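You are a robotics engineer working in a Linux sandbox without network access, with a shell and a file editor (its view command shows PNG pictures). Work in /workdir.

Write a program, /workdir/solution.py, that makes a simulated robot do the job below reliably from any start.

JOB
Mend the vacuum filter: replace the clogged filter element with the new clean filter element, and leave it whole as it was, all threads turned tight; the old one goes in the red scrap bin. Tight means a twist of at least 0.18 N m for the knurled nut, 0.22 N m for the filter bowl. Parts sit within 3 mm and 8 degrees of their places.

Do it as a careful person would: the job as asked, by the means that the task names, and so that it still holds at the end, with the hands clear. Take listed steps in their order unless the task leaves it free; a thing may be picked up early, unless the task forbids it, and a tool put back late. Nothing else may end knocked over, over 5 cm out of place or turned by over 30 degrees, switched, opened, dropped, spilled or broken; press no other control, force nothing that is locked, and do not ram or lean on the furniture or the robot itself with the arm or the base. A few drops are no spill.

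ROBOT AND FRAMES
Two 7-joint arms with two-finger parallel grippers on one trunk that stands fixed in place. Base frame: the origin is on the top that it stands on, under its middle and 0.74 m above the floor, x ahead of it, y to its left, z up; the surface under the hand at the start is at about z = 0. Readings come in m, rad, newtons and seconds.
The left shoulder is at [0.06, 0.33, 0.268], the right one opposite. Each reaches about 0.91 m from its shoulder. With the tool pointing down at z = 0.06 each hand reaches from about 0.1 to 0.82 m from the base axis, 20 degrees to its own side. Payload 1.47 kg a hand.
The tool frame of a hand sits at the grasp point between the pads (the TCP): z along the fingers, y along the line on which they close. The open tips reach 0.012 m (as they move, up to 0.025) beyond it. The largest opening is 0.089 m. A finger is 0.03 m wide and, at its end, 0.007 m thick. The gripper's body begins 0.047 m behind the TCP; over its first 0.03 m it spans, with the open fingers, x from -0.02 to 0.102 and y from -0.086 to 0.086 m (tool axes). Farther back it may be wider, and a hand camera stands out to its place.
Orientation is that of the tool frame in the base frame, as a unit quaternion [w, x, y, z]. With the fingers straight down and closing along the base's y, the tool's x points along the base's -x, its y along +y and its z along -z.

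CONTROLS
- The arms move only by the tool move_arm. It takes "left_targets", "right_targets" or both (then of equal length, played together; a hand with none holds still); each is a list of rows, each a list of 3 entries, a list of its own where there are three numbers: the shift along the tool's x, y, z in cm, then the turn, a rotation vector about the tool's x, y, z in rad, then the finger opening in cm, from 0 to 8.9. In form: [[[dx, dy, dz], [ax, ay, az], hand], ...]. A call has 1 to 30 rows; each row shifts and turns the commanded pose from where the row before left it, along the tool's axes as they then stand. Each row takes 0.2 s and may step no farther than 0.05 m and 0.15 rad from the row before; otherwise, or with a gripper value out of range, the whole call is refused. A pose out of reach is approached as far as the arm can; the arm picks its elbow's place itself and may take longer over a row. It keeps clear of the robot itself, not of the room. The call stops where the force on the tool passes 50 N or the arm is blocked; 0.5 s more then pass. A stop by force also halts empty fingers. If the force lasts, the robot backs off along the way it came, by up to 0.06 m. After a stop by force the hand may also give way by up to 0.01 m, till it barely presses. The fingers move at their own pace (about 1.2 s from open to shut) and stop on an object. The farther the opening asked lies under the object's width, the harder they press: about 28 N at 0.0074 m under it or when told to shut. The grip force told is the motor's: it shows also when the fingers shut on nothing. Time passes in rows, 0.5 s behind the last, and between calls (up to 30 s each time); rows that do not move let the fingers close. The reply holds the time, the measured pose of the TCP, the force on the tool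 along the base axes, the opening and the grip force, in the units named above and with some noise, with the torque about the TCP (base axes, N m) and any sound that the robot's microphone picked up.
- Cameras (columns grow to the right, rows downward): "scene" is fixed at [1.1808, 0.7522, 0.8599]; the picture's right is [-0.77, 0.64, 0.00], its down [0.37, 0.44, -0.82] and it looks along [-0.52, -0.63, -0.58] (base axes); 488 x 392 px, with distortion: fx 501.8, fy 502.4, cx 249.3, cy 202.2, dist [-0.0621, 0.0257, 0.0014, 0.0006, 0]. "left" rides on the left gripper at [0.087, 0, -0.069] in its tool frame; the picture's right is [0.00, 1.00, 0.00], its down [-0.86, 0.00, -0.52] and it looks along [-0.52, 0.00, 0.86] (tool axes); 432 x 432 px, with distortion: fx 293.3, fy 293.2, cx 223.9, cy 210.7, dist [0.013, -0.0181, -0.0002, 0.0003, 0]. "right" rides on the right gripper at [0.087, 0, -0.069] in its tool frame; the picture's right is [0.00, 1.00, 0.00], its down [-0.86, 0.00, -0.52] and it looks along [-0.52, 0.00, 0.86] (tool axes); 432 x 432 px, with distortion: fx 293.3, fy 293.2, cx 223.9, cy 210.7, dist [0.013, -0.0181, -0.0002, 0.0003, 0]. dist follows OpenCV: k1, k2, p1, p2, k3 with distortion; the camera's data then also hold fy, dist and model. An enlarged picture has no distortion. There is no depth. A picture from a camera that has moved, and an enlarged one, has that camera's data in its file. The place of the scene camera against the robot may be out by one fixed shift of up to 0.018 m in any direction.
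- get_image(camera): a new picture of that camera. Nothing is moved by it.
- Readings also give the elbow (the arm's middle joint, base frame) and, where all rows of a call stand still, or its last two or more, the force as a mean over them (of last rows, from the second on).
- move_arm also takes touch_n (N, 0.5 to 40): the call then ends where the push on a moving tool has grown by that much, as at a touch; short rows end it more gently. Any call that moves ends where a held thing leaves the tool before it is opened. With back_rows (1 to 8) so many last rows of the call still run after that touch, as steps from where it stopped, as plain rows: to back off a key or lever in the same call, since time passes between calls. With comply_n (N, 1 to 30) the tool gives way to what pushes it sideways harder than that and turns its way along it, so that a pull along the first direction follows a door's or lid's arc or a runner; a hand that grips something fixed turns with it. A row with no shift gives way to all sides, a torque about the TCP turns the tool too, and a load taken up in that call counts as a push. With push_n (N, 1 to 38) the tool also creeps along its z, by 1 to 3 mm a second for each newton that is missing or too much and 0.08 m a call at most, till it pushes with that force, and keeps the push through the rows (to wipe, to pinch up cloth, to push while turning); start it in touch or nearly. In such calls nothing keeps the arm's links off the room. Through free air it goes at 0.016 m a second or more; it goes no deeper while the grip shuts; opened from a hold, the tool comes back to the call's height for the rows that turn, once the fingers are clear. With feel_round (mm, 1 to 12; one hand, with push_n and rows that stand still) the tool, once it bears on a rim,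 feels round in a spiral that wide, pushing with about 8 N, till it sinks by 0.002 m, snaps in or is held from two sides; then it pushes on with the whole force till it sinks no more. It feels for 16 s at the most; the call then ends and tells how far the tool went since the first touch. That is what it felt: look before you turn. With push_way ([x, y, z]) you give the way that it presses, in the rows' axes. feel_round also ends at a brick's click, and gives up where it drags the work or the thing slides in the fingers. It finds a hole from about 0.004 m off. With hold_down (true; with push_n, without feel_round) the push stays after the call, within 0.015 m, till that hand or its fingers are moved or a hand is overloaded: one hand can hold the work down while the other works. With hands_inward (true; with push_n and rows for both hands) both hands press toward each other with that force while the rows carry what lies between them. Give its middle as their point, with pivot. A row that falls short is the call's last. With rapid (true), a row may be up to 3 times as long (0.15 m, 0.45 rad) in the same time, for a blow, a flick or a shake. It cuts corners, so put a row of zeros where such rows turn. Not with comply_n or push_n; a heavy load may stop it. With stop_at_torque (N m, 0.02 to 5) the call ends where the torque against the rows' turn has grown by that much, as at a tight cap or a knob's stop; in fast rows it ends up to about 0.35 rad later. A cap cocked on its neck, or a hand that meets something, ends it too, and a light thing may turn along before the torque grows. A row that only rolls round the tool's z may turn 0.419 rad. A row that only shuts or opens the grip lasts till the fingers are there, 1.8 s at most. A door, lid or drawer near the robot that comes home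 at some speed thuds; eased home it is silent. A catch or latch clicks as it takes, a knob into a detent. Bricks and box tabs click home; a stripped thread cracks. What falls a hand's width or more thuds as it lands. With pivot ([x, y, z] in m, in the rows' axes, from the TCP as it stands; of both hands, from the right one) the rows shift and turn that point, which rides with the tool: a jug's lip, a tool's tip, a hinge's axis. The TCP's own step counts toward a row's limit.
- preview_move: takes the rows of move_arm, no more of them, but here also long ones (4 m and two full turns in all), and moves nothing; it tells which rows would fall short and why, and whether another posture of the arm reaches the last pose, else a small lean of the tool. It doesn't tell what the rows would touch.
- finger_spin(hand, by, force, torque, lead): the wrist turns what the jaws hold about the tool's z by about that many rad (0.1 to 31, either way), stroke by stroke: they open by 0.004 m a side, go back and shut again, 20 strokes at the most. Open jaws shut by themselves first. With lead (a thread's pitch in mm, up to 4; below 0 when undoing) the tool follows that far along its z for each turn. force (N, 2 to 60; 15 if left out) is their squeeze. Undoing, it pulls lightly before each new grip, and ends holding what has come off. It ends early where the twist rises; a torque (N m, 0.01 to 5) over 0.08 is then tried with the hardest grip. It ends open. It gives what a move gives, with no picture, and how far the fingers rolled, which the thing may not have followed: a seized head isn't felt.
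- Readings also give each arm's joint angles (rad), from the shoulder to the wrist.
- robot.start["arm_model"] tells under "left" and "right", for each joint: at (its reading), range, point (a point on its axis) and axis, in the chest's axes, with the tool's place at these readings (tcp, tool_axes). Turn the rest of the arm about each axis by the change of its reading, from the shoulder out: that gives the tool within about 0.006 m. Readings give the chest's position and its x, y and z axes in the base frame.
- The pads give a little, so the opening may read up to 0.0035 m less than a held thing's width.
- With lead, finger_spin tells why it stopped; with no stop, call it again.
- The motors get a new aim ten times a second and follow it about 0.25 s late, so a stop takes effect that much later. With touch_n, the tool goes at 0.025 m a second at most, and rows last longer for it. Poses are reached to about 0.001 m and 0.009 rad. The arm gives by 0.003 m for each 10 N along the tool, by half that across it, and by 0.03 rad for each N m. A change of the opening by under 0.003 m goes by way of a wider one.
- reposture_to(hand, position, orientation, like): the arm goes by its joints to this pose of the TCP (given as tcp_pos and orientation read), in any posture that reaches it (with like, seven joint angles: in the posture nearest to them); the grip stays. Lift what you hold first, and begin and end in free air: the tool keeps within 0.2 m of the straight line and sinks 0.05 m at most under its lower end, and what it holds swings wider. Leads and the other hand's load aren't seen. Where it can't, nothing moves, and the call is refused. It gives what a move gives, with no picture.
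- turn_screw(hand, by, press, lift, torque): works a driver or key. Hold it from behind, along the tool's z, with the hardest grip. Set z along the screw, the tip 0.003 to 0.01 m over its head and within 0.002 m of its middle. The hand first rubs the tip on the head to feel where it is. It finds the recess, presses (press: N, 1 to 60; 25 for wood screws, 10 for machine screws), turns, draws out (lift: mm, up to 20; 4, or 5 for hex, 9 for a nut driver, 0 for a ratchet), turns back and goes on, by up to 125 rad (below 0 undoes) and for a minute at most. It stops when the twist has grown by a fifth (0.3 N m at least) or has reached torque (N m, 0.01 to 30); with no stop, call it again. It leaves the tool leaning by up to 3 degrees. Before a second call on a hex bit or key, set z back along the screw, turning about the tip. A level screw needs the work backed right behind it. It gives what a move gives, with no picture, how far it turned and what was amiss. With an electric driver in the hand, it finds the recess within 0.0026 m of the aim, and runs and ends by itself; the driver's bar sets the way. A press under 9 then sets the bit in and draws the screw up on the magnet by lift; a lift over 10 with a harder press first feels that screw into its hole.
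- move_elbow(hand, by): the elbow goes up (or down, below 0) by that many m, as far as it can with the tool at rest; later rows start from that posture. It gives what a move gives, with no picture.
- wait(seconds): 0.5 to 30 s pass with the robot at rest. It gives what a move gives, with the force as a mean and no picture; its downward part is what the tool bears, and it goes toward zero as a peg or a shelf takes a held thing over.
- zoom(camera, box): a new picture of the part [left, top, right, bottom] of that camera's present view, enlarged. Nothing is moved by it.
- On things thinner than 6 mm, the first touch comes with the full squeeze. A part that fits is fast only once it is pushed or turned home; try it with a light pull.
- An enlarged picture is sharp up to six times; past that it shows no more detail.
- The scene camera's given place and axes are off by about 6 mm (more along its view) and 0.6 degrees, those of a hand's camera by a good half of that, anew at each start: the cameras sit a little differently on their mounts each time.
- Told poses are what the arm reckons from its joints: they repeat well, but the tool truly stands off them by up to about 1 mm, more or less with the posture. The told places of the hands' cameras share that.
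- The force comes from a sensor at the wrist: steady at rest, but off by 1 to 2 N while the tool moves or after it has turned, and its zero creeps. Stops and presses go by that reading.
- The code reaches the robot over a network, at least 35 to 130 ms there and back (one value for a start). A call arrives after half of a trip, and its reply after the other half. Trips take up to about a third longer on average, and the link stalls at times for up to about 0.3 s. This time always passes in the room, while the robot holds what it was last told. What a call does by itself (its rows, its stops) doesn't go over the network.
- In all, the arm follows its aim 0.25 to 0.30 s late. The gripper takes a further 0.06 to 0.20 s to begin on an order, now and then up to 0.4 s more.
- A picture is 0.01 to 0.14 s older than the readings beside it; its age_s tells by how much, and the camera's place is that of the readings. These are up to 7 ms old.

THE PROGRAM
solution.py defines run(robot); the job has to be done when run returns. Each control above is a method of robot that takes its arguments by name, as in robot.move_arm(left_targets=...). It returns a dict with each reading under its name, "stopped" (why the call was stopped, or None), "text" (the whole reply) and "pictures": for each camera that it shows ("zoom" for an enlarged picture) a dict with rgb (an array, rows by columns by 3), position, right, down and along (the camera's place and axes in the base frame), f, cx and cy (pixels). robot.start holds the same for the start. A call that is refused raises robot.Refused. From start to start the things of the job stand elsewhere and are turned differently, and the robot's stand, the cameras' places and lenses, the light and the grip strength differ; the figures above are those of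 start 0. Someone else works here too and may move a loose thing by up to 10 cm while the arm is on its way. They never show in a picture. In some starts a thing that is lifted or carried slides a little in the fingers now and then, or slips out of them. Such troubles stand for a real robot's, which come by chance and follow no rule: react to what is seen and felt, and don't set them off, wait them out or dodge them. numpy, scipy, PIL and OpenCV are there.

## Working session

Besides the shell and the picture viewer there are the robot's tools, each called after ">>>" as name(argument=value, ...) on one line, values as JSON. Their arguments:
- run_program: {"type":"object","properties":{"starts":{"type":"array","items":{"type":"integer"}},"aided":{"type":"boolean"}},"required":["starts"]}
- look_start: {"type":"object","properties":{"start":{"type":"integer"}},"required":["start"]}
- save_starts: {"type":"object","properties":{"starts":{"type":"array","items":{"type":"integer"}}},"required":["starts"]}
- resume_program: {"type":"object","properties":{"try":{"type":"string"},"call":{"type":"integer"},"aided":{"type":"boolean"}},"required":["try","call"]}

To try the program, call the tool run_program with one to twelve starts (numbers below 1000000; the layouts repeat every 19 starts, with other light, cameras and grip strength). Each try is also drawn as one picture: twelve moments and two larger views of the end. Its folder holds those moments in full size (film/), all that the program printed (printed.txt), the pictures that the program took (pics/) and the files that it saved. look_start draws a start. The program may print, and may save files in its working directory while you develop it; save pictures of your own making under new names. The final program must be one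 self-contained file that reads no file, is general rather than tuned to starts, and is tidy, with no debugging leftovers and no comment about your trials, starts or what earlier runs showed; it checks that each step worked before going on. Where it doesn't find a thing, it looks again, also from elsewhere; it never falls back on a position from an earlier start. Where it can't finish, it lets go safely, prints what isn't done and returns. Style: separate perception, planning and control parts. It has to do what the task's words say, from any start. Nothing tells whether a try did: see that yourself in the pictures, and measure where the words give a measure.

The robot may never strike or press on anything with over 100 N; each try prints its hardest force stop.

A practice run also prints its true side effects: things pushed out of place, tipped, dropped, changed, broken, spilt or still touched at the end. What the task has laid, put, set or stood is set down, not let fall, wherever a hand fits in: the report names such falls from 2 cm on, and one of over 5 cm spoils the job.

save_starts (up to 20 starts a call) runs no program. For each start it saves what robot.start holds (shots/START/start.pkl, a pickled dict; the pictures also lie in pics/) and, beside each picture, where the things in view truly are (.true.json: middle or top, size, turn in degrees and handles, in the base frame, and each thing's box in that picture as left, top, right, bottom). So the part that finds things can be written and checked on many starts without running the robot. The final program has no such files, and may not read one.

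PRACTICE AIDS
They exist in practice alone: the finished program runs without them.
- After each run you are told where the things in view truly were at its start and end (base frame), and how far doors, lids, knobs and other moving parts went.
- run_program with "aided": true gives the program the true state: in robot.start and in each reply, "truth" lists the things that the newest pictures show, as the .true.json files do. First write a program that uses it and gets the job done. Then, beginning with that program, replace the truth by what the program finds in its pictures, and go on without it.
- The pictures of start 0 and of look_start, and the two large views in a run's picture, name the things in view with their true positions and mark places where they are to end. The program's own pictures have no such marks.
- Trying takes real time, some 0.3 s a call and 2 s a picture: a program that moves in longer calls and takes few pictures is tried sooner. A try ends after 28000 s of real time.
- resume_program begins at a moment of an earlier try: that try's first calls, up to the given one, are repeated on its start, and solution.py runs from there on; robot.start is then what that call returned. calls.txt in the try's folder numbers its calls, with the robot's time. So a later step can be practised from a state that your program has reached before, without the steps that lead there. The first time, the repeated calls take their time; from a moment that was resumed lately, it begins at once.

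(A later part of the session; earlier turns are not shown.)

```bash
cd /workdir && cat src/12_fine.py src/20_planning.py
```

```text
def in_sight(part, lie, points, eye):
    """Whether the way from each point to the eye misses the part's own body."""
    rays = (points - lie.foot)[:, None] + np.geomspace(0.0008, 0.04, 14)[:, None] * unit(eye - points)[:, None]
    height = rays @ lie.axis
    radius = np.sqrt(abs((rays ** 2).sum(-1) - height ** 2))
    depths = [np.min([radius - inner, outer - radius, height - low, high - height], 0) for inner, outer, low, high in part.tubes]
    return np.max(depths, (0, 2)) < 0.0002


def part_edges(part, lie, eye):
    """Points on the part's visible edges, and the directions across them as the eye sees them."""
    circle = lie.circle(64)
    along = np.cross(lie.axis, circle)
    points, tangents = [], []
    for radius, height in part.rings:
        every = 1 if radius > 0.455 * part.radius else 2
        points.append(lie.point(height) + radius * circle[::every])
        tangents.append(along[::every])
    toward = eye - lie.point((eye - lie.foot) @ lie.axis)
    for _, radius, low, high in part.tubes:
        cos = radius / np.linalg.norm(toward)
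        heights = np.arange(low + 0.002, high - 0.001, 0.003)[:, None]
        for side in (1, -1) * int(cos < 0.9):
            out = cos * unit(toward) + side * np.sqrt(1 - cos ** 2) * np.cross(lie.axis, unit(toward))
            points.append(lie.point(heights) + radius * out)
            tangents.append(np.tile(lie.axis, (len(heights), 1)))
    points, tangents = np.concatenate(points), np.concatenate(tangents)
    shown = in_sight(part, lie, points, eye)
    return points[shown], unit(np.cross(tangents[shown], points[shown] - eye))


class Edges:
    """The edges in an enlarged view of a part."""

    def __init__(self, view, part, near, blur=0.0005):
        self.view, self.part = view, part
        self.pixel = float(view.project(near)[1]) / view.focal[0]
        rgb = view.rgb.astype(np.float32) / 130
        grey = rgb.mean(-1, keepdims=True)
        tones = grey + 2 * (rgb - grey)
        self.sharp = cv2.GaussianBlur(tones, (0, 0), 1.0)
        soft = cv2.GaussianBlur(tones, (0, 0), max(1.0, blur / self.pixel))
        pixels = np.stack(np.meshgrid(*map(np.arange, rgb.shape[1::-1])), -1)
        steps = []
        for way in 1.6 * blur / self.pixel * heading(np.arange(8) * np.pi / 8)[:, :2]:
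            steps.append(np.linalg.norm(sample(soft, pixels + way) - sample(soft, pixels - way), axis=-1))
        self.contrast = np.array(steps) / (np.array(steps) + 0.2)    # across each of eight directions

    def pixels(self, points, shifts):
        """Flat pixel numbers of the points, a row for each shift."""
        view = self.view
        height, width = view.clear.shape
        lens = np.c_[view.axes[:2].T * view.focal + np.outer(view.axes[2], view.middle + 0.5), view.axes[2]]
        u, v, depth = np.float32((points - view.eye) @ lens).T[:, None] + np.float32(shifts @ lens).T[..., None]
        return np.int32(np.clip(v / depth, 0, height - 1)) * width + np.int32(np.clip(u / depth, 0, width - 1))

    def coloured(self, lie, shifts):
        faces = np.concatenate([lie.point(h) + r * lie.circle(16) for r, h in self.part.faces])
        return self.view.colours[self.part.colour].take(self.pixels(faces, shifts)).mean(1)

    def paleness(self, lie):
        """The pale share of the mantle's side that faces the camera."""
        out = lie.circle(48)
        out = out[np.argsort(out @ (lie.foot - self.view.eye))[:9]]
        mantle = np.concatenate([lie.point(h) + self.part.radius * out for h in np.linspace(0.2, 0.8, 7) * self.part.height])
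        return self.view.shows("pale", mantle).mean()

    def agreement(self, lie, shifts):
        """How well edges and colour agree with the lie, moved by each shift."""
        points, across = part_edges(self.part, lie, self.view.eye)
        du, dv = (self.view.project(points + 1e-4 * across)[0] - self.view.project(points)[0]).T
        layer = np.int32(np.rint(np.arctan2(dv, du) * 8 / np.pi)) % 8 * self.contrast[0].size
        return self.contrast.take(self.pixels(points, shifts) + layer).mean(1) + 0.25 * self.coloured(lie, shifts)

    def nearest(self, points, across, reach):
        """For each point the offset of the likeliest edge within reach, and its strength from 0 to 1."""
        half = int(np.ceil(reach / self.pixel)) + 2
        ticks = np.arange(-half, half + 1) * self.pixel
        along = unit(np.cross(across, points - self.view.eye))
        middle, aside, ahead = self.view.project(np.array([points, points + self.pixel * across, points + 0.0008 * along]))[0]
        pixels = middle[:, None] + (ticks / self.pixel)[:, None] * (aside - middle)[:, None]
        line = np.mean([sample(self.sharp, pixels + s * (ahead - middle)[:, None]) for s in np.linspace(-1, 1, 5)], 0)
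        step = np.linalg.norm(line[:, 2:] - line[:, :-2], axis=-1)
        before, here, after = step[:, :-2], step[:, 1:-1], step[:, 2:]
        crest = here * ((here >= before) & (here > after))
        best = np.arange(len(points)), (crest / (crest + 0.3) * np.exp(-(ticks[2:-2] / reach) ** 2)).argmax(1)
        between = 0.5 * (after - before)[best] / np.maximum((2 * here - before - after)[best], 1e-4)
        strength = crest[best] ** 2 / (crest[best] ** 2 + 0.06 ** 2)
        return ticks[2:-2][best[1]] + np.clip(between, -1, 1) * self.pixel, strength


def sample(image, pixels):
    return cv2.remap(image, np.float32(pixels), None, cv2.INTER_LINEAR, borderMode=cv2.BORDER_REPLICATE)


def search(pictures, lie, shifts):
    """The best agreement of the pictures with the lie, moved by one of the shifts, and the lie moved so."""
    score = np.mean([edges.agreement(lie, shifts) for edges in pictures], 0)
    return score.max(), lie.moved(shifts[score.argmax()])


FIXED, FREE = 1e-5, 1.0


def refine(pictures, lie, expected, slack, first_reach=0.002, frame=np.eye(3)):
    """A match from 0 to 1, and the lie fitted to the edges.

    slack tells how far it may shift along, then turn about, the frame's axes from the expected lie.
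    Of several pictures, each may be a little out of place.
    """
    part, count = pictures[0].part, len(pictures)
    slack = np.r_[slack, [0.001 if count > 1 else FIXED] * 3 * count]
    spring = np.kron(np.eye(2 + count), frame.T) * (0.001 / slack)[:, None]
    errors = np.zeros((count, 3))
    for reach in [*np.geomspace(first_reach, 0.0008, 4 + count), 0.0008, 0.0008]:
        found = []
        for edges, error, own in zip(pictures, errors, np.eye(count)):
            points, across = part_edges(part, lie.moved(error), edges.view.eye)
            found.append((np.hstack([across, np.cross(points - lie.middle(part), across), np.kron(own, across)]),
                          *edges.nearest(points, across, reach)))
        rows, offset, strength = map(np.concatenate, zip(*found))
        back = np.r_[expected.middle(part) - lie.middle(part), np.cross(lie.axis, expected.axis), -errors.ravel()]
        change = np.zeros(len(slack))
        for _ in range(3):
            weight = np.sqrt(strength / (1 + ((offset - rows @ change) / (0.3 * reach)) ** 2))
            change = np.linalg.lstsq(np.vstack([rows * weight[:, None], spring]),
                                     np.r_[offset * weight, spring @ back], rcond=None)[0]
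        lie = lie_about(part, lie.middle(part) + change[:3], Rotation.from_rotvec(change[3:6]).apply(lie.axis))
        errors += change[6:].reshape(count, 3)
    coloured = np.mean([edges.coloured(lie, error[None]) for edges, error in zip(pictures, errors)])
    return np.mean(strength * (abs(offset) < 0.0005)) * min(0.5 + 1.2 * coloured, 1), lie


def fit_near(view, part, guess, reach, unsure=0.0):
    """Match and lie of a part that lies much as guessed, within reach of that place; its height may be unsure."""
    pictures = [Edges(view, part, guess.middle(part))]
    shifts = grid((0, 0), reach, 0.001).reshape(-1, 3)
    if unsure:
        ray = unit(guess.middle(part) - view.eye)
        shifts = np.concatenate([shifts @ view.axes + depth * ray for depth in (-unsure, 0, unsure)])
    slack = [FREE, FREE, max(unsure, FIXED), FIXED, FIXED, 0.05]
    return refine(pictures, search(pictures, guess, shifts)[1], guess, slack)


def likelier(expected, other):
    """Of two fits the expected one, unless the other matches clearly better."""
    return other if other[0] > expected[0] + 0.05 else expected


def fit_on_stud(view, part, stud, height):
    """Match and lie of a part that sits on the filter, likely with its foot at about that height."""
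    guess = Lie(at(stud, height), UP)
    pictures = [Edges(view, part, guess.point(part.height))]
    shifts = np.array(list(product((-0.001, 0, 0.001), (-0.001, 0, 0.001), part.seat - height + np.arange(-0.001, 0.016, 0.0007))))
    play = FIXED if part.pitch else 0.002
    return likelier(*(refine(pictures, start, guess, [play, play, FREE, FIXED, FIXED, FIXED])
                      for start in (guess, search(pictures, guess, shifts)[1])))


def fit_held(view, part, expected, tool_axes):
    """Match and lie of a part between the fingers, where it may have slid or swung."""
    pictures = [Edges(view, part, expected.point(part.height))]
    ticks = np.arange(-0.012, 0.0121, 0.001)
    shifts = np.array([(x, 0, z) for x, z in product(ticks, ticks + 0.005)]) @ tool_axes.T

    def fit(guess, slide, swing):
        return refine(pictures, guess, guess, [slide, 0.001, slide, FIXED, swing, FIXED], frame=tool_axes)

    straight = likelier(fit(expected, 0.001, FIXED), fit(search(pictures, expected, shifts)[1], 0.003, FIXED))
    swung = [straight]
    for angle in (0.0, -0.15, 0.15, -0.35, 0.35):
        axis = Rotation.from_rotvec(angle * tool_axes[:, 1]).apply(expected.axis)
        match, lie = fit(search(pictures, Lie(expected.point(part.hold) - part.hold * axis, axis), shifts)[1], 0.003, FREE)
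        if lie.axis @ expected.axis < np.cos(0.035):
            swung.append((match, lie))
    return likelier(straight, best_of(swung))


def convincing(part, match):
    return match > 0.63 * part.clear_match


def fit_anyhow(views, part, middle, floor):
    """Match and lie of a part near that middle: on a floor of that height on an end or its side, or else anyhow."""
    size = max(part.radius, part.height / 2)
    step = 0.001 + 0.065 * size
    pictures = [Edges(view, part, middle, 0.45 * step) for view in views]
    level = grid((0, 0), 0.012 + 0.2 * part.height, step).reshape(-1, 3)
    spacing = 2.2 * step / size

    def guesses(lean, heights):
        """The best few lies with that lean, on the floor or with the middle at one of the heights."""
        found = []
        for way in np.linspace(0, 2 * np.pi, int(2 * np.pi * np.sin(lean) / spacing) + 1, endpoint=False):
            lie = lie_about(part, at(middle, 0), np.sin(lean) * heading(way) + np.cos(lean) * UP)
            rises = np.unique(np.maximum([0, *heights], floor - lie.bottom(part)))
            found.append(search(pictures, lie, np.concatenate([level + z * UP for z in rises])))
        return best_first(found)[:3]

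    def evidence(fit):
        """Edges found less edges missed: of two lies that match alike, the one that explains more is right."""
        return (fit[0] - 0.63 * part.clear_match) * sum(len(part_edges(part, fit[1], view.eye)[0]) for view in views)

    def best_fit(found, slack):
        return max((refine(pictures, guess, guess, slack, 1.5 * step) for _, guess in found), key=evidence)

    match, lie = best_fit([guess for lean in (0, np.pi / 2, np.pi) for guess in guesses(lean, [])],
                          [FREE, FREE, FIXED, FIXED, FIXED, FREE])
    if match < part.clear_match:
        leans = np.linspace(0, np.pi, 2 * round(np.pi / 2 / spacing) + 1)
        found = [guess for lean in leans[leans < (1.6 if part.reversible else 3.2)]
                 for guess in guesses(lean, middle[2] + np.linspace(-0.014, 0.014, 5))]
        match, lie = likelier((match, lie), best_fit(best_first(found)[:16], [FREE] * 6))
    return match * (part.pale[0] <= np.mean([edges.paleness(lie) for edges in pictures]) <= part.pale[1]), lie


# ======================================================================== planning

SWINGS = np.linspace(-2.4, 2.4, 17)     # yaws of the tool, from the way that the arm points
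TILTS = (-0.6, -0.45, -0.25, 0.0, 0.25, 0.5, 0.7, 0.97)     # a quarter turn that keeps the hand off the table


def bearing(side, point):
    """The way that the arm points when it works at the point."""
    x, y, _ = point - SHOULDERS[side]
    return float(np.arctan2(y, x))


def spare_reach(side, places, tool_z=-UP):
    """How far each place of the TCP is from being too far off, or too near, for the arm."""
    flange = places - 0.247 * tool_z - SHOULDERS[side]
    along = flange @ tool_z
    across = np.linalg.norm(flange - along[..., None] * tool_z, axis=-1)
    return np.minimum(0.644 - np.hypot(along, across - 0.076), apart(flange, np.zeros(3)) - 0.17)


def forearm_balls(side, place, axes):
    """Balls, in the frame of a tool that stands so, that fill the wrist and the forearm with the elbow up."""
    inward = -heading(bearing(side, place)) @ axes
    wrist = np.r_[0.076 * unit(inward[:2]), -0.25]
    line = SHOULDERS[side] - place - axes @ wrist
    bend = np.sqrt(max(0.324 ** 2 - line @ line / 4, 0))
    elbow = 0.55 * line + (bend - 0.07) * unit(np.cross(np.cross(line, UP), line))
    return np.array([(*wrist + share * elbow @ axes, 0.055) for share in (0, 0.25, 0.5, 0.75)])


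def way_round(side, start, goal):
    """Poses from one to the other: straight, or in an arc where that would pass near the arm's own foot."""
    shoulder = SHOULDERS[side]
    if apart(np.linspace(start.pos, goal.pos, 9), shoulder).min() > 0.25:
        return [start, goal]
    ends = [(bearing(side, pose.pos), apart(pose.pos, shoulder), pose.pos[2], pose.yaw, pose.tilt) for pose in (start, goal)]
    arc = np.linspace(*ends, int(abs(ends[0][0] - ends[1][0]) / 0.4) + 2)[1:-1]
    return [start, *(Pose(at(shoulder + out * heading(way), z), yaw, tilt) for way, out, z, yaw, tilt in arc), goal]


def way_across(side, start, goal, share):
    """Poses from one to the other. A large turn of the wrist is made on the spot, after that share of the way."""
    swings = [pose.yaw - bearing(side, pose.pos) for pose in (start, goal)]
    if abs(swings[0] - swings[1]) < 0.8:
        return way_round(side, start, goal)
    place = start.pos + share * (goal.pos - start.pos)
    before, after = (Pose(place, bearing(side, place) + swing) for swing in swings)
    return way_round(side, start, before) + way_round(side, after, goal)


def passing_gap(part):
    """A finger gap that passes round the part."""
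    return 2 * part.radius + 0.019


def upright_tilt(grip):
    """The tilt of the tool at which a part, lying so in the tool frame, is upright."""
    tilt = float(np.arctan2(grip.axis[0], -grip.axis[2]))
    return tilt if abs(tilt) > 0.025 else 0.0


def resting_tilt(grip):
    """A tilt at which the part can be put on the table, and by how many quarter turns it is then from upright."""
< truncated lines 282-320 >
...s, stud):
        self.views, self.stud, self.bin = views, stud, None
        self.fitted = [OLD, CAP, NUT, BOWL]
        self.loose, self.lost = {}, {}
        self.cells = grid((0.35, 0.0), 0.8, 0.005)
        self.bare = bare_table(views, self.cells)
        self.mark(apart(self.cells, stud) < 0.08)
        scrap_bin = find_bin(views)
        if scrap_bin:
            self.put_bin(scrap_bin, views)
        self.inland = 0.005 * ndimage.distance_transform_edt(table_top(self.bare))

    # ---- what is where

    def mark(self, known):
        """Note cells as known. What is neither that nor bare table counts as clutter: leaflet, wall, table's edge."""
        self.bare |= known | ndimage.binary_closing(self.bare | known, np.ones((4, 4)))
        self.clutter = 0.005 * (ndimage.distance_transform_edt(self.bare) - ndimage.distance_transform_edt(~self.bare))
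        self.bulky = 0.005 * ndimage.distance_transform_edt(self.clutter > -0.04) - 0.04

    def put_bin(self, scrap_bin, views):
        self.bin = scrap_bin
        from_bin, red = self.from_bin(self.cells), np.any([view.shows("red", self.cells) for view in views], 0)
        self.mark((from_bin < 0.02) | (from_bin < 0.1) & red)

    def lose(self, part, near):
        self.fitted = [other for other in self.fitted if other is not part]
        self.loose.pop(part, None)
        self.lost[part] = near

    def note(self, part, lie):
        self.lost.pop(part, None)
        if apart(lie.foot, self.stud) < 0.0025 and lie.axis[2] > 0.99 and lie.foot[2] < part.seat + part.travel + 0.001:
            self.fitted.append(part)
        else:
            self.loose[part] = lie
            self.mark(apart(self.cells, lie.middle(part)) < part.radius + 0.015)

    def lookup(self, chart, points):
        index = ((points[..., :2] - self.cells[0, 0, :2]) / 0.005).reshape(-1, 2).T
        return ndimage.map_coordinates(chart, index, order=1, mode="nearest").reshape(points.shape[:-1])

    def from_bin(self, points, box=BIN_OUTSIDE):
        return outside_box((points - self.bin[0]) @ about_z(self.bin[1]), box)

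    def is_scrapped(self):
        return OLD in self.loose and self.from_bin(self.loose[OLD].middle(OLD), BIN_INSIDE) < 0 \
            and self.loose[OLD].bottom(OLD) < 0.02

    def filter_top(self):
        askew = [lie.skin(part)[:, 2].max() for part, lie in self.loose.items() if apart(lie.foot, self.stud) < 0.03]
        return max([STUD_TOP + 0.04 * bool(self.lost), *askew] + [part.seat + part.height for part in self.fitted])

    def posts(self, but=None):
        """Upright cylinders (middle, radius, height) round the filter, the loose parts and the robot's feet."""
        posts = [(self.stud, 0.073, 0.014), (self.stud, 0.055, 0.05), (self.stud, 0.028, self.filter_top()),
                 (np.zeros(3), 0.05, 0.12), (np.array([0.04, 0, 0]), 0.035, 0.12), (np.array([-0.05, 0, 0]), 0.05, 0.5)]
        posts += [(shoulder, *size) for shoulder in SHOULDERS.values() for size in ((0.07, 0.1), (0.045, 0.35))]
        for part, lie in self.loose.items():
            if part is not but:
                skin = lie.skin(part)
                posts.append((lie.middle(part), apart(skin, lie.middle(part)).max(), skin[:, 2].max()))
        return posts

    def is_open(self, points):
        """Whether a part can lie at each point: on the table, and not within something bulky."""
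        return (self.lookup(self.inland, points) > 0.01) & (self.lookup(self.bulky, points) > 0.004)

    def is_free(self, part, lie):
        """Whether the part can lie so, without being inside anything that is known."""
        middle = lie.middle(part)
        others = [other.middle(its) for its, other in self.loose.items()]
        others += [at(self.stud, its.seat + its.height / 2) for its in self.fitted if its.reversible and part.reversible]
        return self.is_open(middle) and all(np.linalg.norm(middle - other) > 0.012 for other in others)

    def floor(self, point):
        """Height of what a part at that point would lie on."""
        return BIN_FLOOR if self.from_bin(point) < 0 else 0.0

    def suspects(self, views, part, tried=()):
        """Places, other than the tried ones, at which a lost part may have its middle, the likeliest first."""
        near = self.lost[part]
        points = grid(near, 0.48, 0.004)[..., None, :] + np.array([0.01, 0.03, 0.05])[:, None] * UP
        score = find_loose(views, part, points)
        by_filter = apart(points, self.stud) < 0.09
        score[by_filter] -= 0.8 * np.maximum(find_loose(self.views, part, points[by_filter]), 0)
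        places = peaks(points, score * self.is_open(points) * (1 - apart(points, near)), 0.05, 12)
        if apart(near, self.stud) < 0.15 and BOWL not in self.fitted:
            places.insert(int(apart(near, self.stud) > 0.04), at(self.stud, part.seat + part.height / 2 + 0.01))
        return [place for place in places if all(np.linalg.norm(place - old) > 0.012 for old in tried)][:4]

    # ---- room to move

    def clearance(self, side, points, but=None):
        """Distance of points on that arm from everything but the table top and the named part."""
        z, clutter = points[..., 2], self.lookup(self.clutter, points)
        sides = [(apart(points, middle) - radius, z - top) for middle, radius, top in self.posts(but)]
        sides.append((apart(points, SHOULDERS[OTHER[side]]) - 0.12, abs(z - 0.27) - 0.17))
        if self.bin:
            sides.append((np.maximum(self.from_bin(points), -self.from_bin(points, BIN_INSIDE)), z - BIN_RIM))
        gaps = [np.where((a > 0) & (b > 0), np.hypot(a, b), np.maximum(a, b)) for a, b in sides]
        slope = np.max([clutter, 0.37 * (z - 0.03) + 0.93 * clutter, z - 0.27], 0)
        return np.min([*gaps, slope, self.lookup(self.inland, points)], 0)

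    def room(self, side, pose, balls, but=None, enough=0.025):
        """The least clearance of the balls and the forearm in a pose, which may have many places."""
        balls = np.vstack([balls, forearm_balls(side, pose.pos.reshape(-1, 3).mean(0), pose.axes)])
        gaps = self.clearance(side, pose.pos[..., None, :] + balls[:, :3] @ pose.axes.T, but) - balls[:, 3]
        return np.minimum(gaps.min(-1), enough) + 0.05 * (np.minimum(gaps, 0.05).mean(-1) - 0.05)

    def route(self, side, start, goal, balls):
        """Waypoints up, across and down, as low as leaves room."""
        options = []
        heights = np.unique(np.maximum(np.arange(0.12, 0.41, 0.02), min(start.pos[2], goal.pos[2])))
        for z, share in product(heights, (0.5, 1, 0)):
            way = way_across(side, start.at(max(z, start.pos[2])), goal.at(max(z, goal.pos[2])), share)
            poses = [pose for here, there in zip(way, way[1:]) for pose in here.steps_to(there, 0.02)]
            room = min(self.room(side, pose, balls, enough=0.015) for pose in poses)
            short = min(0, *(spare_reach(side, pose.pos, pose.axes[:, 2]) for pose in way))
            options.append((room + 3 * short - 0.02 * (way[0].pos[2] + way[-1].pos[2]), [*way, goal]))
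            if room > 0.013 and not short:
                break
        return best_of(options)[1]

    def handiest_side(self, open_room):
        """The arm that best reaches filter and bin; of two that do about as well, the one toward the open room."""
        things = np.array([self.stud, self.stud, self.bin[0] if self.bin else self.stud])
        things[:, 1] += np.copysign(0.06, open_room[1])
        return min(SHOULDERS, key=lambda side: ((apart(things, SHOULDERS[side]) - 0.43) ** 4).sum())

    def lookout(self, side, point):
        """The place nearest over the point at which the hand can turn round, clear of walls and of the robot."""
        cells, out = self.cells, apart(self.cells, SHOULDERS[side])
        room = np.min([out - 0.28, 0.6 - out, apart(cells, SHOULDERS[OTHER[side]]) - 0.26,
                       apart(cells, np.zeros(3)) - 0.16, cells[..., 0] - 0.12, self.inland - 0.14], 0)
        merit = 10 * np.minimum(room, 0) - apart(cells, point)
        return at(cells[np.unravel_index(merit.argmax(), merit.shape)], 0.31)

    # ---- poses, each with its merit and best first

    def grip_poses(self, side, part, tilt, swing):
        """Poses for taking a loose part that is wanted upright at that tilt."""
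        lie = self.loose[part]
        way, lying = bearing(side, lie.foot), np.hypot(*lie.axis[:2])
        along = wrapped(np.arctan2(lie.axis[1], lie.axis[0]) - way + np.array([0, np.pi]))
        place = lie.point(part.height / 2 + (part.hold - part.height / 2) * lie.axis[2])
        options = []
        for turn, lean in product(along[abs(along) < 2.8] if lying > 0.15 else SWINGS, {tilt, *TILTS}):
            pad = PAD * UP + lying ** 2 * np.array([np.copysign(0.005, lean - 0.2), 0, 0.006])
            pose = pose_with(pad, place, way + turn, lean)
            pose = pose.at(max(pose.pos[2], max(lie.bottom(part), 0) + finger_depth(lean) + 0.0005))
            if spare_reach(side, np.array([pose.pos, pose.pos + 0.1 * UP]), pose.axes[:, 2]).min() > 0:
                work = 0.02 * regrips(part, grip_on(part, lie, pose.pos, pose.axes), tilt) + 0.01 * abs(lean - tilt)
                room = self.room(side, pose, hand_balls(passing_gap(part)), part)
                options.append((room - work - 0.0005 * abs(turn - swing), pose))
        return best_first(options)

    def way_out(self, side, part):
        """The shift that frees a part which has rolled against something, or None if fingers fit on both sides."""
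        lie = self.loose[part]
        if abs(lie.axis[2]) > 0.3:
            return None
        across = unit(np.cross(lie.axis, UP))
        shifts = np.array([0, 0.025, -0.025, 0.04, -0.04, 0.055, -0.055])[:, None] * across
        fingers = lie.middle(part) + np.outer([1, -1], across) * (part.radius + 0.012)
        room = np.minimum(self.clearance(side, shifts[:, None] + fingers, part).min(1), 0.025)
        return shifts[room.argmax()] if room[0] < min(0.004, room.max() - 0.004) else None

    def drag_poses(self, side, part):
        """Poses with the fingers at the ends of a lying part or, if it is too long, on its back; and their gap."""
        lie = self.loose[part]
        by_ends = part.height < WIDE_OPEN - 0.02
        gap, tip = (part.height + 0.014, -0.006) if by_ends else (1.4 * part.radius, 0.7 * part.radius)
        way = bearing(side, lie.foot)
        turns = wrapped(np.arctan2(lie.axis[1], lie.axis[0]) - way + np.pi / 2 * (by_ends + np.array([0, 2])))
        poses = [pose_with(TIP * UP, lie.middle(part) + tip * UP, way + turn, tilt)
                 for turn, tilt in product(turns, (0.0, 0.3, -0.3) if by_ends else [0.0])]
        return best_first((self.room(side, pose, hand_balls(gap), part), pose) for pose in poses), gap

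    def free_spots(self, part, sides):
        """Places near the filter where the part is clear of everything and in easy reach of those arms."""
        spots = grid(self.stud, 0.4, 0.01)
        gaps = [self.lookup(self.clutter, spots) - 0.04, self.from_bin(spots) - 0.015]
        gaps += [apart(spots, middle) - radius - 0.4 * min(top, 0.25) for middle, radius, top in self.posts(part)]
        gaps += [apart(spots, SHOULDERS[OTHER[side]]) - 0.19 for side in sides]
        room = np.minimum(np.min(gaps, 0) - part.radius - 0.3 * part.height, 0.042)
        reach = np.minimum(np.min([spare_reach(side, spots + 0.15 * UP) for side in sides], 0), 0.11)
        merit = room + 0.4 * reach + 2 * np.minimum(reach - 0.01, 0) - 0.2 * apart(spots, self.stud)
        merit[(room < 0) | (reach < 0)] = -1
        return [(merit[apart(spots, spot) == 0][0], spot) for spot in peaks(spots, merit, -1, 40)]

    def resting_poses(self, side, taker, part, grip, swing):
        """Poses that put a held part on the table, as nearly upright as can be, for the taker to take it again."""
        tilt, quarters = resting_tilt(grip)
        balls, options = loaded_balls(part, grip, passing_gap(part)), []
        for (merit, spot), turn in product(self.free_spots(part, {side, taker}), SWINGS):
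            middle = at(spot, part.radius if quarters == 1 else part.height / 2)
            poses = [pose_with(grip.middle(part), middle, bearing(side, spot) + turn, tilt)]
            if quarters == 1:
                x, y, _ = poses[0].axes @ grip.axis
                poses.append(pose_with(PAD * UP, middle, np.arctan2(y, x), TILTS[0]))
                merit -= 0.02 * abs(wrapped(poses[1].yaw - bearing(taker, spot)))
            reach = min(spare_reach(side, pose.pos + 0.1 * UP, pose.axes[:, 2]) for pose in poses)
            if reach > 0:
                merit += 3 * min(self.room(side, pose, balls, part) for pose in poses) + 0.5 * min(reach, 0.08)
                options.append((merit - 0.0015 * abs(turn - swing) - 0.015 * abs(turn * tilt), poses[0]))
        return best_first(options)

    def stud_poses(self, side, tool_point, z, balls, tilt, swing):
        """Poses that bring a point of the tool to that height on the filter's axis."""
        poses = [pose_with(tool_point, at(self.stud, z), bearing(side, self.stud) + turn, tilt) for turn in SWINGS]
        return best_first((self.room(side, pose, balls[balls[:, 2] < -0.05]) - 0.002 * abs(turn - swing), pose)
                          for turn, pose in zip(SWINGS, poses))

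    def bin_poses(self, side, grip, tilts):
        """Poses that stand the gripped old element in the bin, or hold it just over its floor."""
        local = np.array(list(product(np.linspace(-0.015, 0.015, 5), np.linspace(-0.025, 0.045, 8), (0, 0.007, 0.014))))
        places = local @ about_z(self.bin[1]).T + self.bin[0]
        balls, options = loaded_balls(OLD, grip, 2 * OLD.radius + 0.008), []
        for turn, tilt in product(np.linspace(-2.6, 2.6, 27), tilts):
            pose = pose_with(grip.middle(OLD), np.zeros(3), bearing(side, self.bin[0]) + turn, tilt)
            pose = replace(pose, pos=places + at(pose.pos, BIN_FLOOR - (grip.skin(OLD) @ pose.axes[2]).min()))
            reach = np.minimum(*(spare_reach(side, pose.pos + z * UP, pose.axes[:, 2]) for z in (0, 0.09)))
            if reach.max() > 0:
                merit = (self.room(side, pose, balls, OLD, 0.015) - 0.5 * local[:, 2] + 0.2 * np.minimum(reach, 0.02)
                         - 0.005 * abs(tilt) - 0.02 * abs(tilt - upright_tilt(grip)) - 0.0003 * abs(turn) - (reach < 0))
                options.append((merit.max(), replace(pose, pos=pose.pos[merit.argmax()])))
        return best_first(options)

    def scrap_poses(self, side):
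        """Poses in the bin for all the tilts with which the old element might be taken."""
        ups = {tilt: Pose(np.zeros(3), 0.0, tilt).axes[2] for tilt in TILTS[:-1]}
        return best_first(option for tilt, up in ups.items()
                          for option in self.bin_poses(side, Lie(PAD * UP - OLD.hold * up, up), [tilt]))
```

```bash
cd /workdir && cat src/30_control.py
```

```text
# ======================================================================== control

class Trouble(Exception):
    """A step did not work."""


class Lost(Trouble):
    """A part is not where it was thought to be."""

    def __init__(self, part, how, near=None):
        super().__init__(f"the {part.name} {how}")
        self.part, self.near = part, near


class Arm:
    """One arm with its gripper and camera. It keeps track of the pose that the robot was last told."""

    def __init__(self, robot, side):
        self.robot, self.side = robot, side
        self.sense = 1 if side == "left" else -1    # the joints of the two arms count in opposite ways
        self.reading = robot.start
        self.gap = WIDE_OPEN
        self.part = self.grip = None
        self.parked = False
        self.eye_shift = np.zeros(3)
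        self.home = bearing(side, self.place)
        self.lens = dict(robot.start["pictures"][side])
        self.lens["position"] = np.array(self.lens["position"]) - self.place
        for key in ("position", "right", "down", "along"):
            self.lens[key] = np.array(self.lens[key]) @ self.axes
        self.adopt_measured()

    def read(self, name):
        return np.array(self.reading[f"{self.side}_{name}"], float)

    @property
    def place(self):
        return self.read("tcp_pos")

    @property
    def axes(self):
        return Rotation.from_quat(np.roll(self.read("orientation"), -1)).as_matrix()

    @property
    def wrist(self):
        """The last joint's angle, counted like yaw."""
        return self.sense * self.read("joint angles")[6]

    @property
    def swing(self):
        return self.pose.yaw - bearing(self.side, self.pose.pos)

    def adopt_measured(self):
        """Go on from where the tool is measured to be."""
        axes = self.told_axes = self.axes
        near = bearing(self.side, self.place) + self.wrist
        yaw = near + wrapped(np.arctan2(axes[0, 1], -axes[1, 1]) - near)
        tilt = np.arctan2(axes[2, 0], -axes[2, 2])
        self.pose = Pose(self.place, yaw, tilt if abs(tilt) > 0.025 else 0.0)

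    def rows(self, poses, gap):
        place, axes, rows = self.pose.pos, self.told_axes, []
        for pose in poses:
            turn = Rotation.from_matrix(axes.T @ pose.axes).as_rotvec()
            rows.append([np.round(100 * (pose.pos - place) @ axes, 5).tolist(), np.round(turn, 7).tolist(), round(100 * gap, 2)])
            place, axes = pose.pos, pose.axes
        return rows

    def steps(self, goals, step):
        poses = [] if np.allclose(self.told_axes, self.pose.axes) else [self.pose]
        for start, goal in zip((self.pose, *goals), goals):
            if not start.equals(goal):
                poses += start.steps_to(goal, step)
        return poses or [self.pose]

    def can_go(self, *goals):
        poses = self.steps(goals, 0.08)
        poses = poses[::-1][::len(poses) // 30 + 1][::-1]
        try:
            return "every row is in reach" in self.robot.preview_move(**{f"{self.side}_targets": self.rows(poses, self.gap)})
        except self.robot.Refused:
            return False

    def move(self, *goals, step=0.04, loaded=False, **options):
        """Go through the poses. True if a touch or twist that was asked for ended the move."""
        poses = self.steps(goals, step)
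        self.parked = False
        while poses:
            batch, poses = poses[:30], poses[30:]
            self.reading = self.robot.move_arm(**{f"{self.side}_targets": self.rows(batch, self.gap)}, **options)
            self.pose, self.told_axes = batch[-1], batch[-1].axes
            stopped = self.reading["stopped"]
            miss = np.linalg.norm(self.place - self.pose.pos) + 0.05 * np.linalg.norm(self.axes - self.told_axes)
            if stopped and "touch_n" in options and apart(self.place, self.pose.pos) < 0.003:
                self.pose = self.pose.at(self.place[2])
            elif stopped or "push_n" in options or miss > (0.008 if loaded else 0.0025):
                self.adopt_measured()
            self.check_load(self.place if stopped else batch[len(batch) // 2].pos)
            if stopped and options or "push_n" in options:
                return True
            if stopped or miss > 0.01:
                raise Trouble(f"the {self.side} arm did not get where it was sent")
        return False

    def lower(self, z, force=4):
        """Go straight down to that height. True if something was touched first."""
        return self.move(self.pose.at(z), step=0.005, touch_n=force)

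    def open(self, gap):
        self.part, self.gap = None, gap
        self.move(loaded=True)

    def holds(self, part):
        return abs(self.read("finger_gap") - 2 * part.radius) < 0.0045

    def check_load(self, near):
        if self.part and not self.holds(self.part):
            part, self.part = self.part, None
            raise Lost(part, "slipped out of the fingers", near)

    def shut(self, part):
        self.gap = 2 * part.radius - 0.01
        self.move(loaded=True)
        if not self.holds(part) or self.read("finger_force") < 8:
            self.move(loaded=True)
        if not self.holds(part):
            self.open(passing_gap(part))
            raise Lost(part, "is not between the fingers")

    def take(self, part, lie):
        """Note that the part, lying so, is now in the hand."""
        self.part, self.grip = part, grip_on(part, lie, self.place, self.axes)

    def held(self):
        return Lie(self.place + self.axes @ self.grip.foot, self.axes @ self.grip.axis)

    def balls(self):
        """Balls that fill the hand and what it holds."""
        return loaded_balls(self.part, self.grip, passing_gap(self.part)) if self.part else hand_balls(self.gap)

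    def finger_spin(self, **arguments):
        self.reading = self.robot.finger_spin(hand=self.side, force=60, **arguments)
        self.adopt_measured()

    def reposture(self, pose, like=None):
        """Go to the pose by the joints: near the given angles, or else with the elbow up and the wrist untwisted."""
        way = bearing(self.side, pose.pos)
        like = like or [-self.sense * way, 0.2, 0.0, 1.8, 0.0, 1.1, self.sense * (pose.yaw - way)]
        orientation = np.roll(Rotation.from_matrix(pose.axes).as_quat(), 1)
        self.reading = self.robot.reposture_to(hand=self.side, position=pose.pos.tolist(),
                                               orientation=orientation.tolist(), like=list(map(float, like)))
        self.pose, self.told_axes, self.parked = pose, pose.axes, False
        if self.reading["stopped"]:
            self.adopt_measured()
        self.check_load(pose.pos)
        if self.reading["stopped"]:
            raise Trouble(f"the {self.side} arm did not get where it was sent")

    def fly(self, pose):
        """Go to the pose through free air. The last joint alone makes a turn on the spot, so that the elbow stays."""
        if self.pose.equals(pose):
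            return
        if self.pose.equals(replace(pose, yaw=self.pose.yaw)) and not pose.tilt:
            self.reposture(pose, [*self.read("joint angles")[:6], self.sense * (self.wrist + pose.yaw - self.pose.yaw)])
        else:
            self.move(pose, step=0.025 if self.part else 0.045)

    def is_contorted(self):
        """Whether upper arm or forearm has rolled over, or the wrist is so straight that it soon might."""
        angles = self.read("joint angles")
        return max(abs(angles[2]), abs(angles[4])) > 1.5 or angles[5] < 0.25

    def raise_elbow(self, limit):
        """Bring the elbow back over the line from shoulder to hand, if it has strayed beyond the limit."""
        across = heading(bearing(self.side, self.place - 0.247 * self.axes[:, 2]) + np.pi / 2)
        if abs((self.read("elbow") - SHOULDERS[self.side]) @ across) > limit:
            self.reading = self.robot.move_elbow(hand=self.side, by=0.2)

    def home_pose(self, out, z):
        return Pose(at(SHOULDERS[self.side] + out * heading(self.home), z), self.home)

    def park(self):
        """Stand the arm up over its own foot, out of the other arm's way."""
        self.fly(Pose(self.pose.pos, bearing(self.side, self.pose.pos)))
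        self.move(self.home_pose(0.3, 0.57), self.home_pose(0.22, 0.63), step=0.048)
        self.parked = True

    def would_see(self, pose, point):
        lens = View(self.lens, hidden=finger_corners(WIDE_OPEN))
        return lens.shows("any", (grid(point, 0.03, 0.03) + point[2] * UP - pose.pos) @ pose.axes).all()

    def picture(self, hidden=()):
        hidden = [*hidden, *finger_corners(float(self.read("finger_gap"))) @ self.axes.T + self.place]
        if self.part:
            hidden.append(self.held().skin(self.part))
        picture = self.robot.get_image(camera=self.side)["pictures"][self.side]
        return View(picture, self.axes @ self.eye_shift, hidden)

    def close_up(self, points, margin):
        """An enlarged view of the points and that much around them."""
        lens = View(self.lens, self.eye_shift)
        pixels, depths = lens.project((points - self.place) @ self.axes)
        size = min(lens.clear.shape)
        half = np.clip(np.ptp(pixels, axis=0).max() / 2 + margin * lens.focal[0] / depths.mean(), size / 12, size / 2)
        middle = np.clip((pixels.min(0) + pixels.max(0)) / 2, half, size - half)
        box = np.rint(np.r_[middle - half, middle + half]).astype(int).tolist()
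        return View(self.robot.zoom(camera=self.side, box=box)["pictures"]["zoom"], self.axes @ self.eye_shift)
```

```bash
cd /workdir && sed -n 1,330p src/40_job.py
```

```text
STROKE = 5.4    # turn of the wrist between two grips on a thread
TRIES = 8       # at one step


class Job:
    """The steps of the repair. The main arm does them; the other helps where that one cannot reach."""

    def __init__(self, robot):
        self.arms = {side: Arm(robot, side) for side in SHOULDERS}
        self.scene = View(robot.start["pictures"]["scene"])
        self.troubles = Trouble, robot.Refused
        self.arm = self.main = self.bench = None
        self.balked, self.visited = [], []

    # ---- getting about

    def use(self, side):
        """Work with that arm from now on, while the other stands clear."""
        other = self.arms[OTHER[side]]
        if other is self.arm:
            self.travel(other.home_pose(0.36, 0.33))
        if not other.parked:
            other.park()
        self.arm = self.arms[side]
        return self.arm

    def way_to(self, goal):
        return self.bench.route(self.arm.side, self.arm.pose, goal, self.arm.balls())

    def travel(self, goal):
        for pose in self.way_to(goal):
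            self.arm.fly(pose)
        self.arm.raise_elbow(0.05)

    def over(self, pose):
        """The pose raised until hand and load are above the loose things and, if near it, above the filter."""
        balls, bench = self.arm.balls(), self.bench
        height = bench.filter_top() + 0.014 if apart(pose.pos, bench.stud) < 0.07 else 0.1
        return pose.at(max(pose.pos[2], height - (balls[:, :3] @ pose.axes[2] - balls[:, 3]).min()))

    def withdraw(self):
        """Lift the hand clear, and straighten out the arm if it needs it."""
        arm = self.arm
        arm.fly(self.over(arm.pose))
        if arm.is_contorted():
            higher = arm.pose.moved(max(0.22 - arm.place[2], 0.05) * UP)
            if arm.can_go(higher):
                arm.fly(higher)
            place = self.bench.lookout(arm.side, arm.place)
            arm.reposture(Pose(place, bearing(arm.side, place) + np.clip(arm.swing, SWINGS[0], SWINGS[-1])))

    def reachable(self, options):
        """The best of the options that the arm can get to and has not been balked at, or None."""
        for merit, pose in options[:100]:
            balked = any(apart(pose.pos, old.pos) < 0.02 and np.allclose(pose.axes, old.axes, atol=0.4) for old in self.balked)
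            if not balked and self.arm.can_go(*self.way_to(self.over(pose)), pose):
                return merit, pose
        return None

    def approach(self, options, what):
        """Go over the best reachable pose, and give that pose."""
        option = self.reachable(options)
        if not option:
            self.balked = []
            raise Trouble(f"{what} is out of reach")
        self.travel(self.over(option[1]))
        return option[1]

    # ---- finding things

    def turn_round(self, place, swings=(-2.1, 0.0, 2.1)):
        """Stop at the place with each of the swings in turn."""
        arm = self.arm
        if not arm.part:
            arm.gap = WIDE_OPEN
        for swing in sorted(swings, reverse=bool(arm.swing > 0)):
            self.travel(Pose(place, bearing(arm.side, place) + swing))
            yield arm

    def look_over(self, point):
        """Wide views from over the point, with the parts whose places are known blanked out."""
        known = [lie.skin(part, 0.004) for part, lie in self.bench.loose.items()]
        return [arm.picture(known) for arm in self.turn_round(self.bench.lookout(self.arm.side, point))]

    def look_about(self, point):
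        """Sets of wide views: twice from over the point, then from places round it."""
        places = [self.bench.lookout(self.arm.side, point)] * 2
        for way in heading(np.arange(6) * np.pi / 3):
            place = self.bench.lookout(self.arm.side, point + 0.25 * way)
            if apart(places, place).min() > 0.12:
                places.append(place)
        return map(self.look_over, places)

    def first_views(self):
        """Wide views from both hands, turned round where they stand."""
        views = []
        for arm in self.arms.values():
            start = arm.pose
            for swing in np.copysign(2.1, arm.swing) * np.array([1, 0, -1]):
                arm.reposture(Pose(start.pos, bearing(arm.side, start.pos) + swing))
                views.append(arm.picture())
        return views

    def survey(self):
        """Find the filter and the bin, and choose the main arm. The hand stays high until the filter is certain."""
        views = self.bench.views if self.bench else self.first_views()
        places = find_filter([self.scene, *views]) + find_filter([self.scene]) + list(0.4 * heading(np.array([0, 0.6, -0.6])))
        place = min(places, key=lambda place: sum(apart(place, old) < 0.03 for old in self.visited))
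        self.visited.append(place)
        self.bench = Bench(views, place)
        self.main = self.use(self.bench.handiest_side(self.scene.eye)).side
        views += self.look_over(place)
        stud = min(find_filter(views[-3:]) or [place], key=lambda found: apart(found, place))
        if apart(stud, place) > 0.06:
            raise Trouble("the filter is not in sight")
        self.bench = bench = Bench(views, self.calibrate(stud, self.bench.lookout(self.main, stud), 0.003))
        bench.stud = self.calibrate(bench.stud, at(bench.stud, bench.filter_top() + 0.03), 0.0012)
        if not bench.bin:
            self.bench = Bench(views + self.seek_bin(bench.stud), bench.stud)
        self.bench.lose(NEW, bench.stud)

    def calibrate(self, stud, place, tolerance):
        """Look at the nut from all sides: that tells how the camera sits on the hand, and gives the filter's axis."""
        guess, rows, seen = Lie(at(stud, NUT.seat), UP), [], []
        for swings in ((-2.1, 0.0, 2.1), (-2.6, -1.0, 1.0)):
            for arm in self.turn_round(place, swings):
                match, lie = fit_near(arm.close_up(guess.skin(NUT), 0.02), NUT, guess, 0.02, 0.007)
                if match > 0.45:
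                    rows.append(np.c_[np.eye(3)[:, :2], -arm.axes])
                    seen.append(lie.foot - NUT.seat * UP)
            for chosen in combinations(range(len(seen)), 3):
                left, right = np.vstack([rows[i] for i in chosen]), np.concatenate([seen[i] for i in chosen])
                answer, _, _, spread = np.linalg.lstsq(left, right, rcond=None)
                if abs(left @ answer - right).max() < tolerance and spread.min() > 1 and abs(answer[2:]).max() < 0.02:
                    arm.eye_shift = arm.eye_shift + answer[2:]
                    return at(answer, 0)
        raise Trouble("the filter is not in sight")

    def seek_bin(self, near):
        """Find the bin anew. Gives the views that show it."""
        for views in self.look_about(near):
            found = find_bin(views)
            if found:
                self.bench.put_bin(found, views)
                return views
        raise Trouble("the scrap bin is not in sight")

    def examine(self, part, middle):
        """Look from three sides at a place where the part may be. Gives the best match and lie."""
        arm, bench = self.arm, self.bench
        place = bench.lookout(arm.side, middle)
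        poses = {swing: Pose(place, bearing(arm.side, place) + swing) for swing in SWINGS[1:-1]}
        swings = [swing for swing, pose in poses.items() if arm.would_see(pose, middle)]
        if not swings:
            return 0.0, None
        low = min(middle[2] + 0.16, place[2])
        room = min(bench.room(arm.side, pose.at(low), hand_balls(WIDE_OPEN)) for pose in poses.values())
        if apart(place, middle) < 0.02 and room > 0.008:
            place = at(place, low)
        views = [arm.close_up(middle[None], 0.02 + np.hypot(part.radius, 0.7 * part.height))
                 for arm in self.turn_round(place, {swings[0], swings[len(swings) // 2], swings[-1]})]
        match, lie = fit_anyhow(views, part, middle, bench.floor(middle))
        return match * bench.is_free(part, lie), lie

    def locate(self, part, hints=()):
        """Find a lost part: at the hinted places, else wherever a look about suggests."""
        bench, tried = self.bench, []
        self.use(self.main)
        for places in chain([hints], (bench.suspects(views, part, tried) for views in self.look_about(bench.lost[part]))):
            fits = [(0.0, None)]
            for place in places:
                tried.append(place)
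                fits.append(self.examine(part, place))
                if fits[-1][0] > 0.9 * part.clear_match:
                    break
            match, lie = best_of(fits)
            if convincing(part, match):
                bench.note(part, lie)
                return
        raise Trouble(f"the {part.name} is not to be found")

    def look_again(self, part, middle):
        """See how a part has come to rest that was let go there."""
        self.bench.lose(part, middle)
        self.locate(part, [middle])

    def find_spare(self):
        if NEW in self.bench.lost:
            self.locate(NEW, self.bench.suspects(self.bench.views, NEW))

    def see_fitted(self, part, expected, needed=False):
        """Height of the part's foot on the filter; the expected one if the picture does not tell and need not."""
        stud = self.bench.stud
        view = self.arm.close_up(Lie(at(stud, part.seat + 0.004), UP).skin(part), 0.01)
        match, lie = fit_on_stud(view, part, stud, expected)
        if needed and not convincing(part, match):
            raise Lost(part, "is not on the filter")
        return lie.foot[2] if convincing(part, match) else expected

    def see_loose(self, part, reach):
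        """Make sure that the part lies where it is thought to. Gives how far off the main arm's camera finds it."""
        old, exact = self.bench.loose[part], self.arm.side == self.main
        raised = old.bottom(part) > 0.001
        reach, unsure = (reach, 0.004 * raised) if exact else (0.014, 0.007)
        match, lie = fit_near(self.arm.close_up(old.skin(part), reach + 0.004), part, old, reach, unsure)
        if not convincing(part, match):
            raise Lost(part, "is not where it was")
        shift = (lie.middle(part) - old.middle(part)) * [exact, exact, exact and raised]
        self.bench.loose[part] = old.moved(shift)
        return shift

    def see_held(self):
        """Measure how the part now sits in the fingers."""
        arm = self.arm
        if arm.side == self.main:
            match, lie = fit_held(arm.close_up(arm.held().skin(arm.part), 0.01), arm.part, arm.held(), arm.axes)
            if convincing(arm.part, match):
                arm.take(arm.part, lie)

    # ---- on the table

    def drag(self, part, shift):
        """Draw a lying part along the table."""
        arm = self.use(self.main)
        options, gap = self.bench.drag_poses(arm.side, part)
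        arm.gap = gap
        pose = self.approach(options, f"the {part.name}")
        self.see_loose(part, 0.006)
        arm.lower(pose.pos[2], 2)
        arm.open(min(gap, part.height - 0.004))
        arm.move(arm.pose.moved(shift + 0.001 * UP), step=0.005, touch_n=6)
        arm.open(gap)
        self.withdraw()
        self.look_again(part, self.bench.loose[part].middle(part) + shift)

    def pick_up(self, part, taker, tilt):
        """Take a loose part, with the taker's hand if that reaches it."""
        bench = self.bench
        shift = bench.way_out(self.main, part)
        if shift is not None and self.use(self.main) and self.reachable(bench.drag_poses(self.main, part)[0]):
            self.drag(part, shift)
        for side in (taker, OTHER[taker]):
            options = bench.grip_poses(side, part, tilt if side == taker else 0.0, 2.4 if part.pitch else self.arms[side].swing)
            option = options and self.use(side) and self.reachable(options)
            if option:
                break
        arm = self.arm
        arm.gap = passing_gap(part)
        pose = self.approach([option] if option else [], f"the {part.name}")
        pose = pose.moved(self.see_loose(part, 0.02))
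        arm.move(pose.at(arm.pose.pos[2]))
        touched = arm.lower(pose.pos[2]) and arm.place[2] > pose.pos[2] + 0.002 + 0.1 * part.height
        pose = pose.moved(self.see_loose(part, 0.006))
        if touched:
            self.balked.append(pose)
            raise Trouble(f"the fingers do not get round the {part.name}")
        if np.linalg.norm(pose.pos - arm.place) > 0.001:
            arm.move(arm.pose.moved(pose.pos - arm.place), step=0.005, touch_n=4)
        arm.shut(part)
        arm.take(part, bench.loose.pop(part))
        self.withdraw()

    def set_down(self, pose, gap):
        """Lower the held part until it touches, and let go."""
        arm, part = self.arm, self.arm.part
        arm.lower(arm.pose.pos[2] - arm.held().bottom(part) - 0.005, 3)
        lie = arm.held()
        if lie.bottom(part) > 0.02:
            self.balked.append(pose)
            raise Trouble(f"something is in the way of the {part.name}")
        self.bench.note(part, rested(part, lie))
        arm.open(gap)
        self.withdraw()

    def put_aside(self, taker):
        """Put the held part on a free spot of the table, as nearly upright as the grip allows."""
        arm, part = self.arm, self.arm.part
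        pose = self.approach(self.bench.resting_poses(arm.side, taker, part, arm.grip, arm.swing), "every free spot")
        self.see_held()
        tilt, _ = resting_tilt(arm.grip)
        if 0.05 < abs(tilt - pose.tilt) < 0.5:
            arm.move(pose_with(arm.grip.middle(part), arm.held().middle(part), pose.yaw, tilt))
        self.set_down(pose, passing_gap(part))

    def fetch(self, part, side, tilt):
        """Get the part into that hand, upright at that tilt, by way of the table as often as it takes."""
        for _ in range(6):
            if not self.arm.part:
                self.pick_up(part, side, tilt)
            if self.arm.side == side and not regrips(part, self.arm.grip, tilt):
                return
            self.put_aside(side)
            self.look_again(part, self.bench.loose[part].middle(part))
        raise Trouble(f"the {part.name} cannot be got upright")

    def plan_scrapping(self):
        """The arm that takes the old element to the bin, and the tilt that it needs there."""
        plans = []
        for side in (self.main, OTHER[self.main]):
            options = self.bench.scrap_poses(side)
            if options and not (plans and plans[0][0] > min(options[0][0] - 0.003, 0.003)):
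                option = self.use(side) and self.reachable(options)
                plans += [(option[0], (side, option[1].tilt))] if option else []
        if not plans:
            self.balked = []
            raise Trouble("the scrap bin is out of reach")
        return best_of(plans)[1]

    def put_in_bin(self):
        arm, bench = self.arm, self.bench
        option = self.reachable(bench.bin_poses(arm.side, arm.grip, upright_tilt(arm.grip) + np.array([0, -0.12, 0.12])))
        if not option:
            self.put_aside(self.main)
            raise Trouble("the scrap bin is out of reach")
        self.travel(self.over(option[1]))
        if not bin_is_there(arm.picture(), bench.bin):
            expected = bench.bin[0]
            self.seek_bin(expected)
            if apart(expected, bench.bin[0]) > 0.015:
                raise Trouble("the scrap bin has been moved")
            self.travel(self.over(option[1]))
        self.see_held()
        self.set_down(option[1], 2 * OLD.radius + 0.01)

    # ---- on the filter

    def grip_pose(self, part, foot_z, yaw, tilt=0.0):
        return pose_with(PAD * UP, at(self.bench.stud, foot_z + part.hold), yaw, tilt)
```

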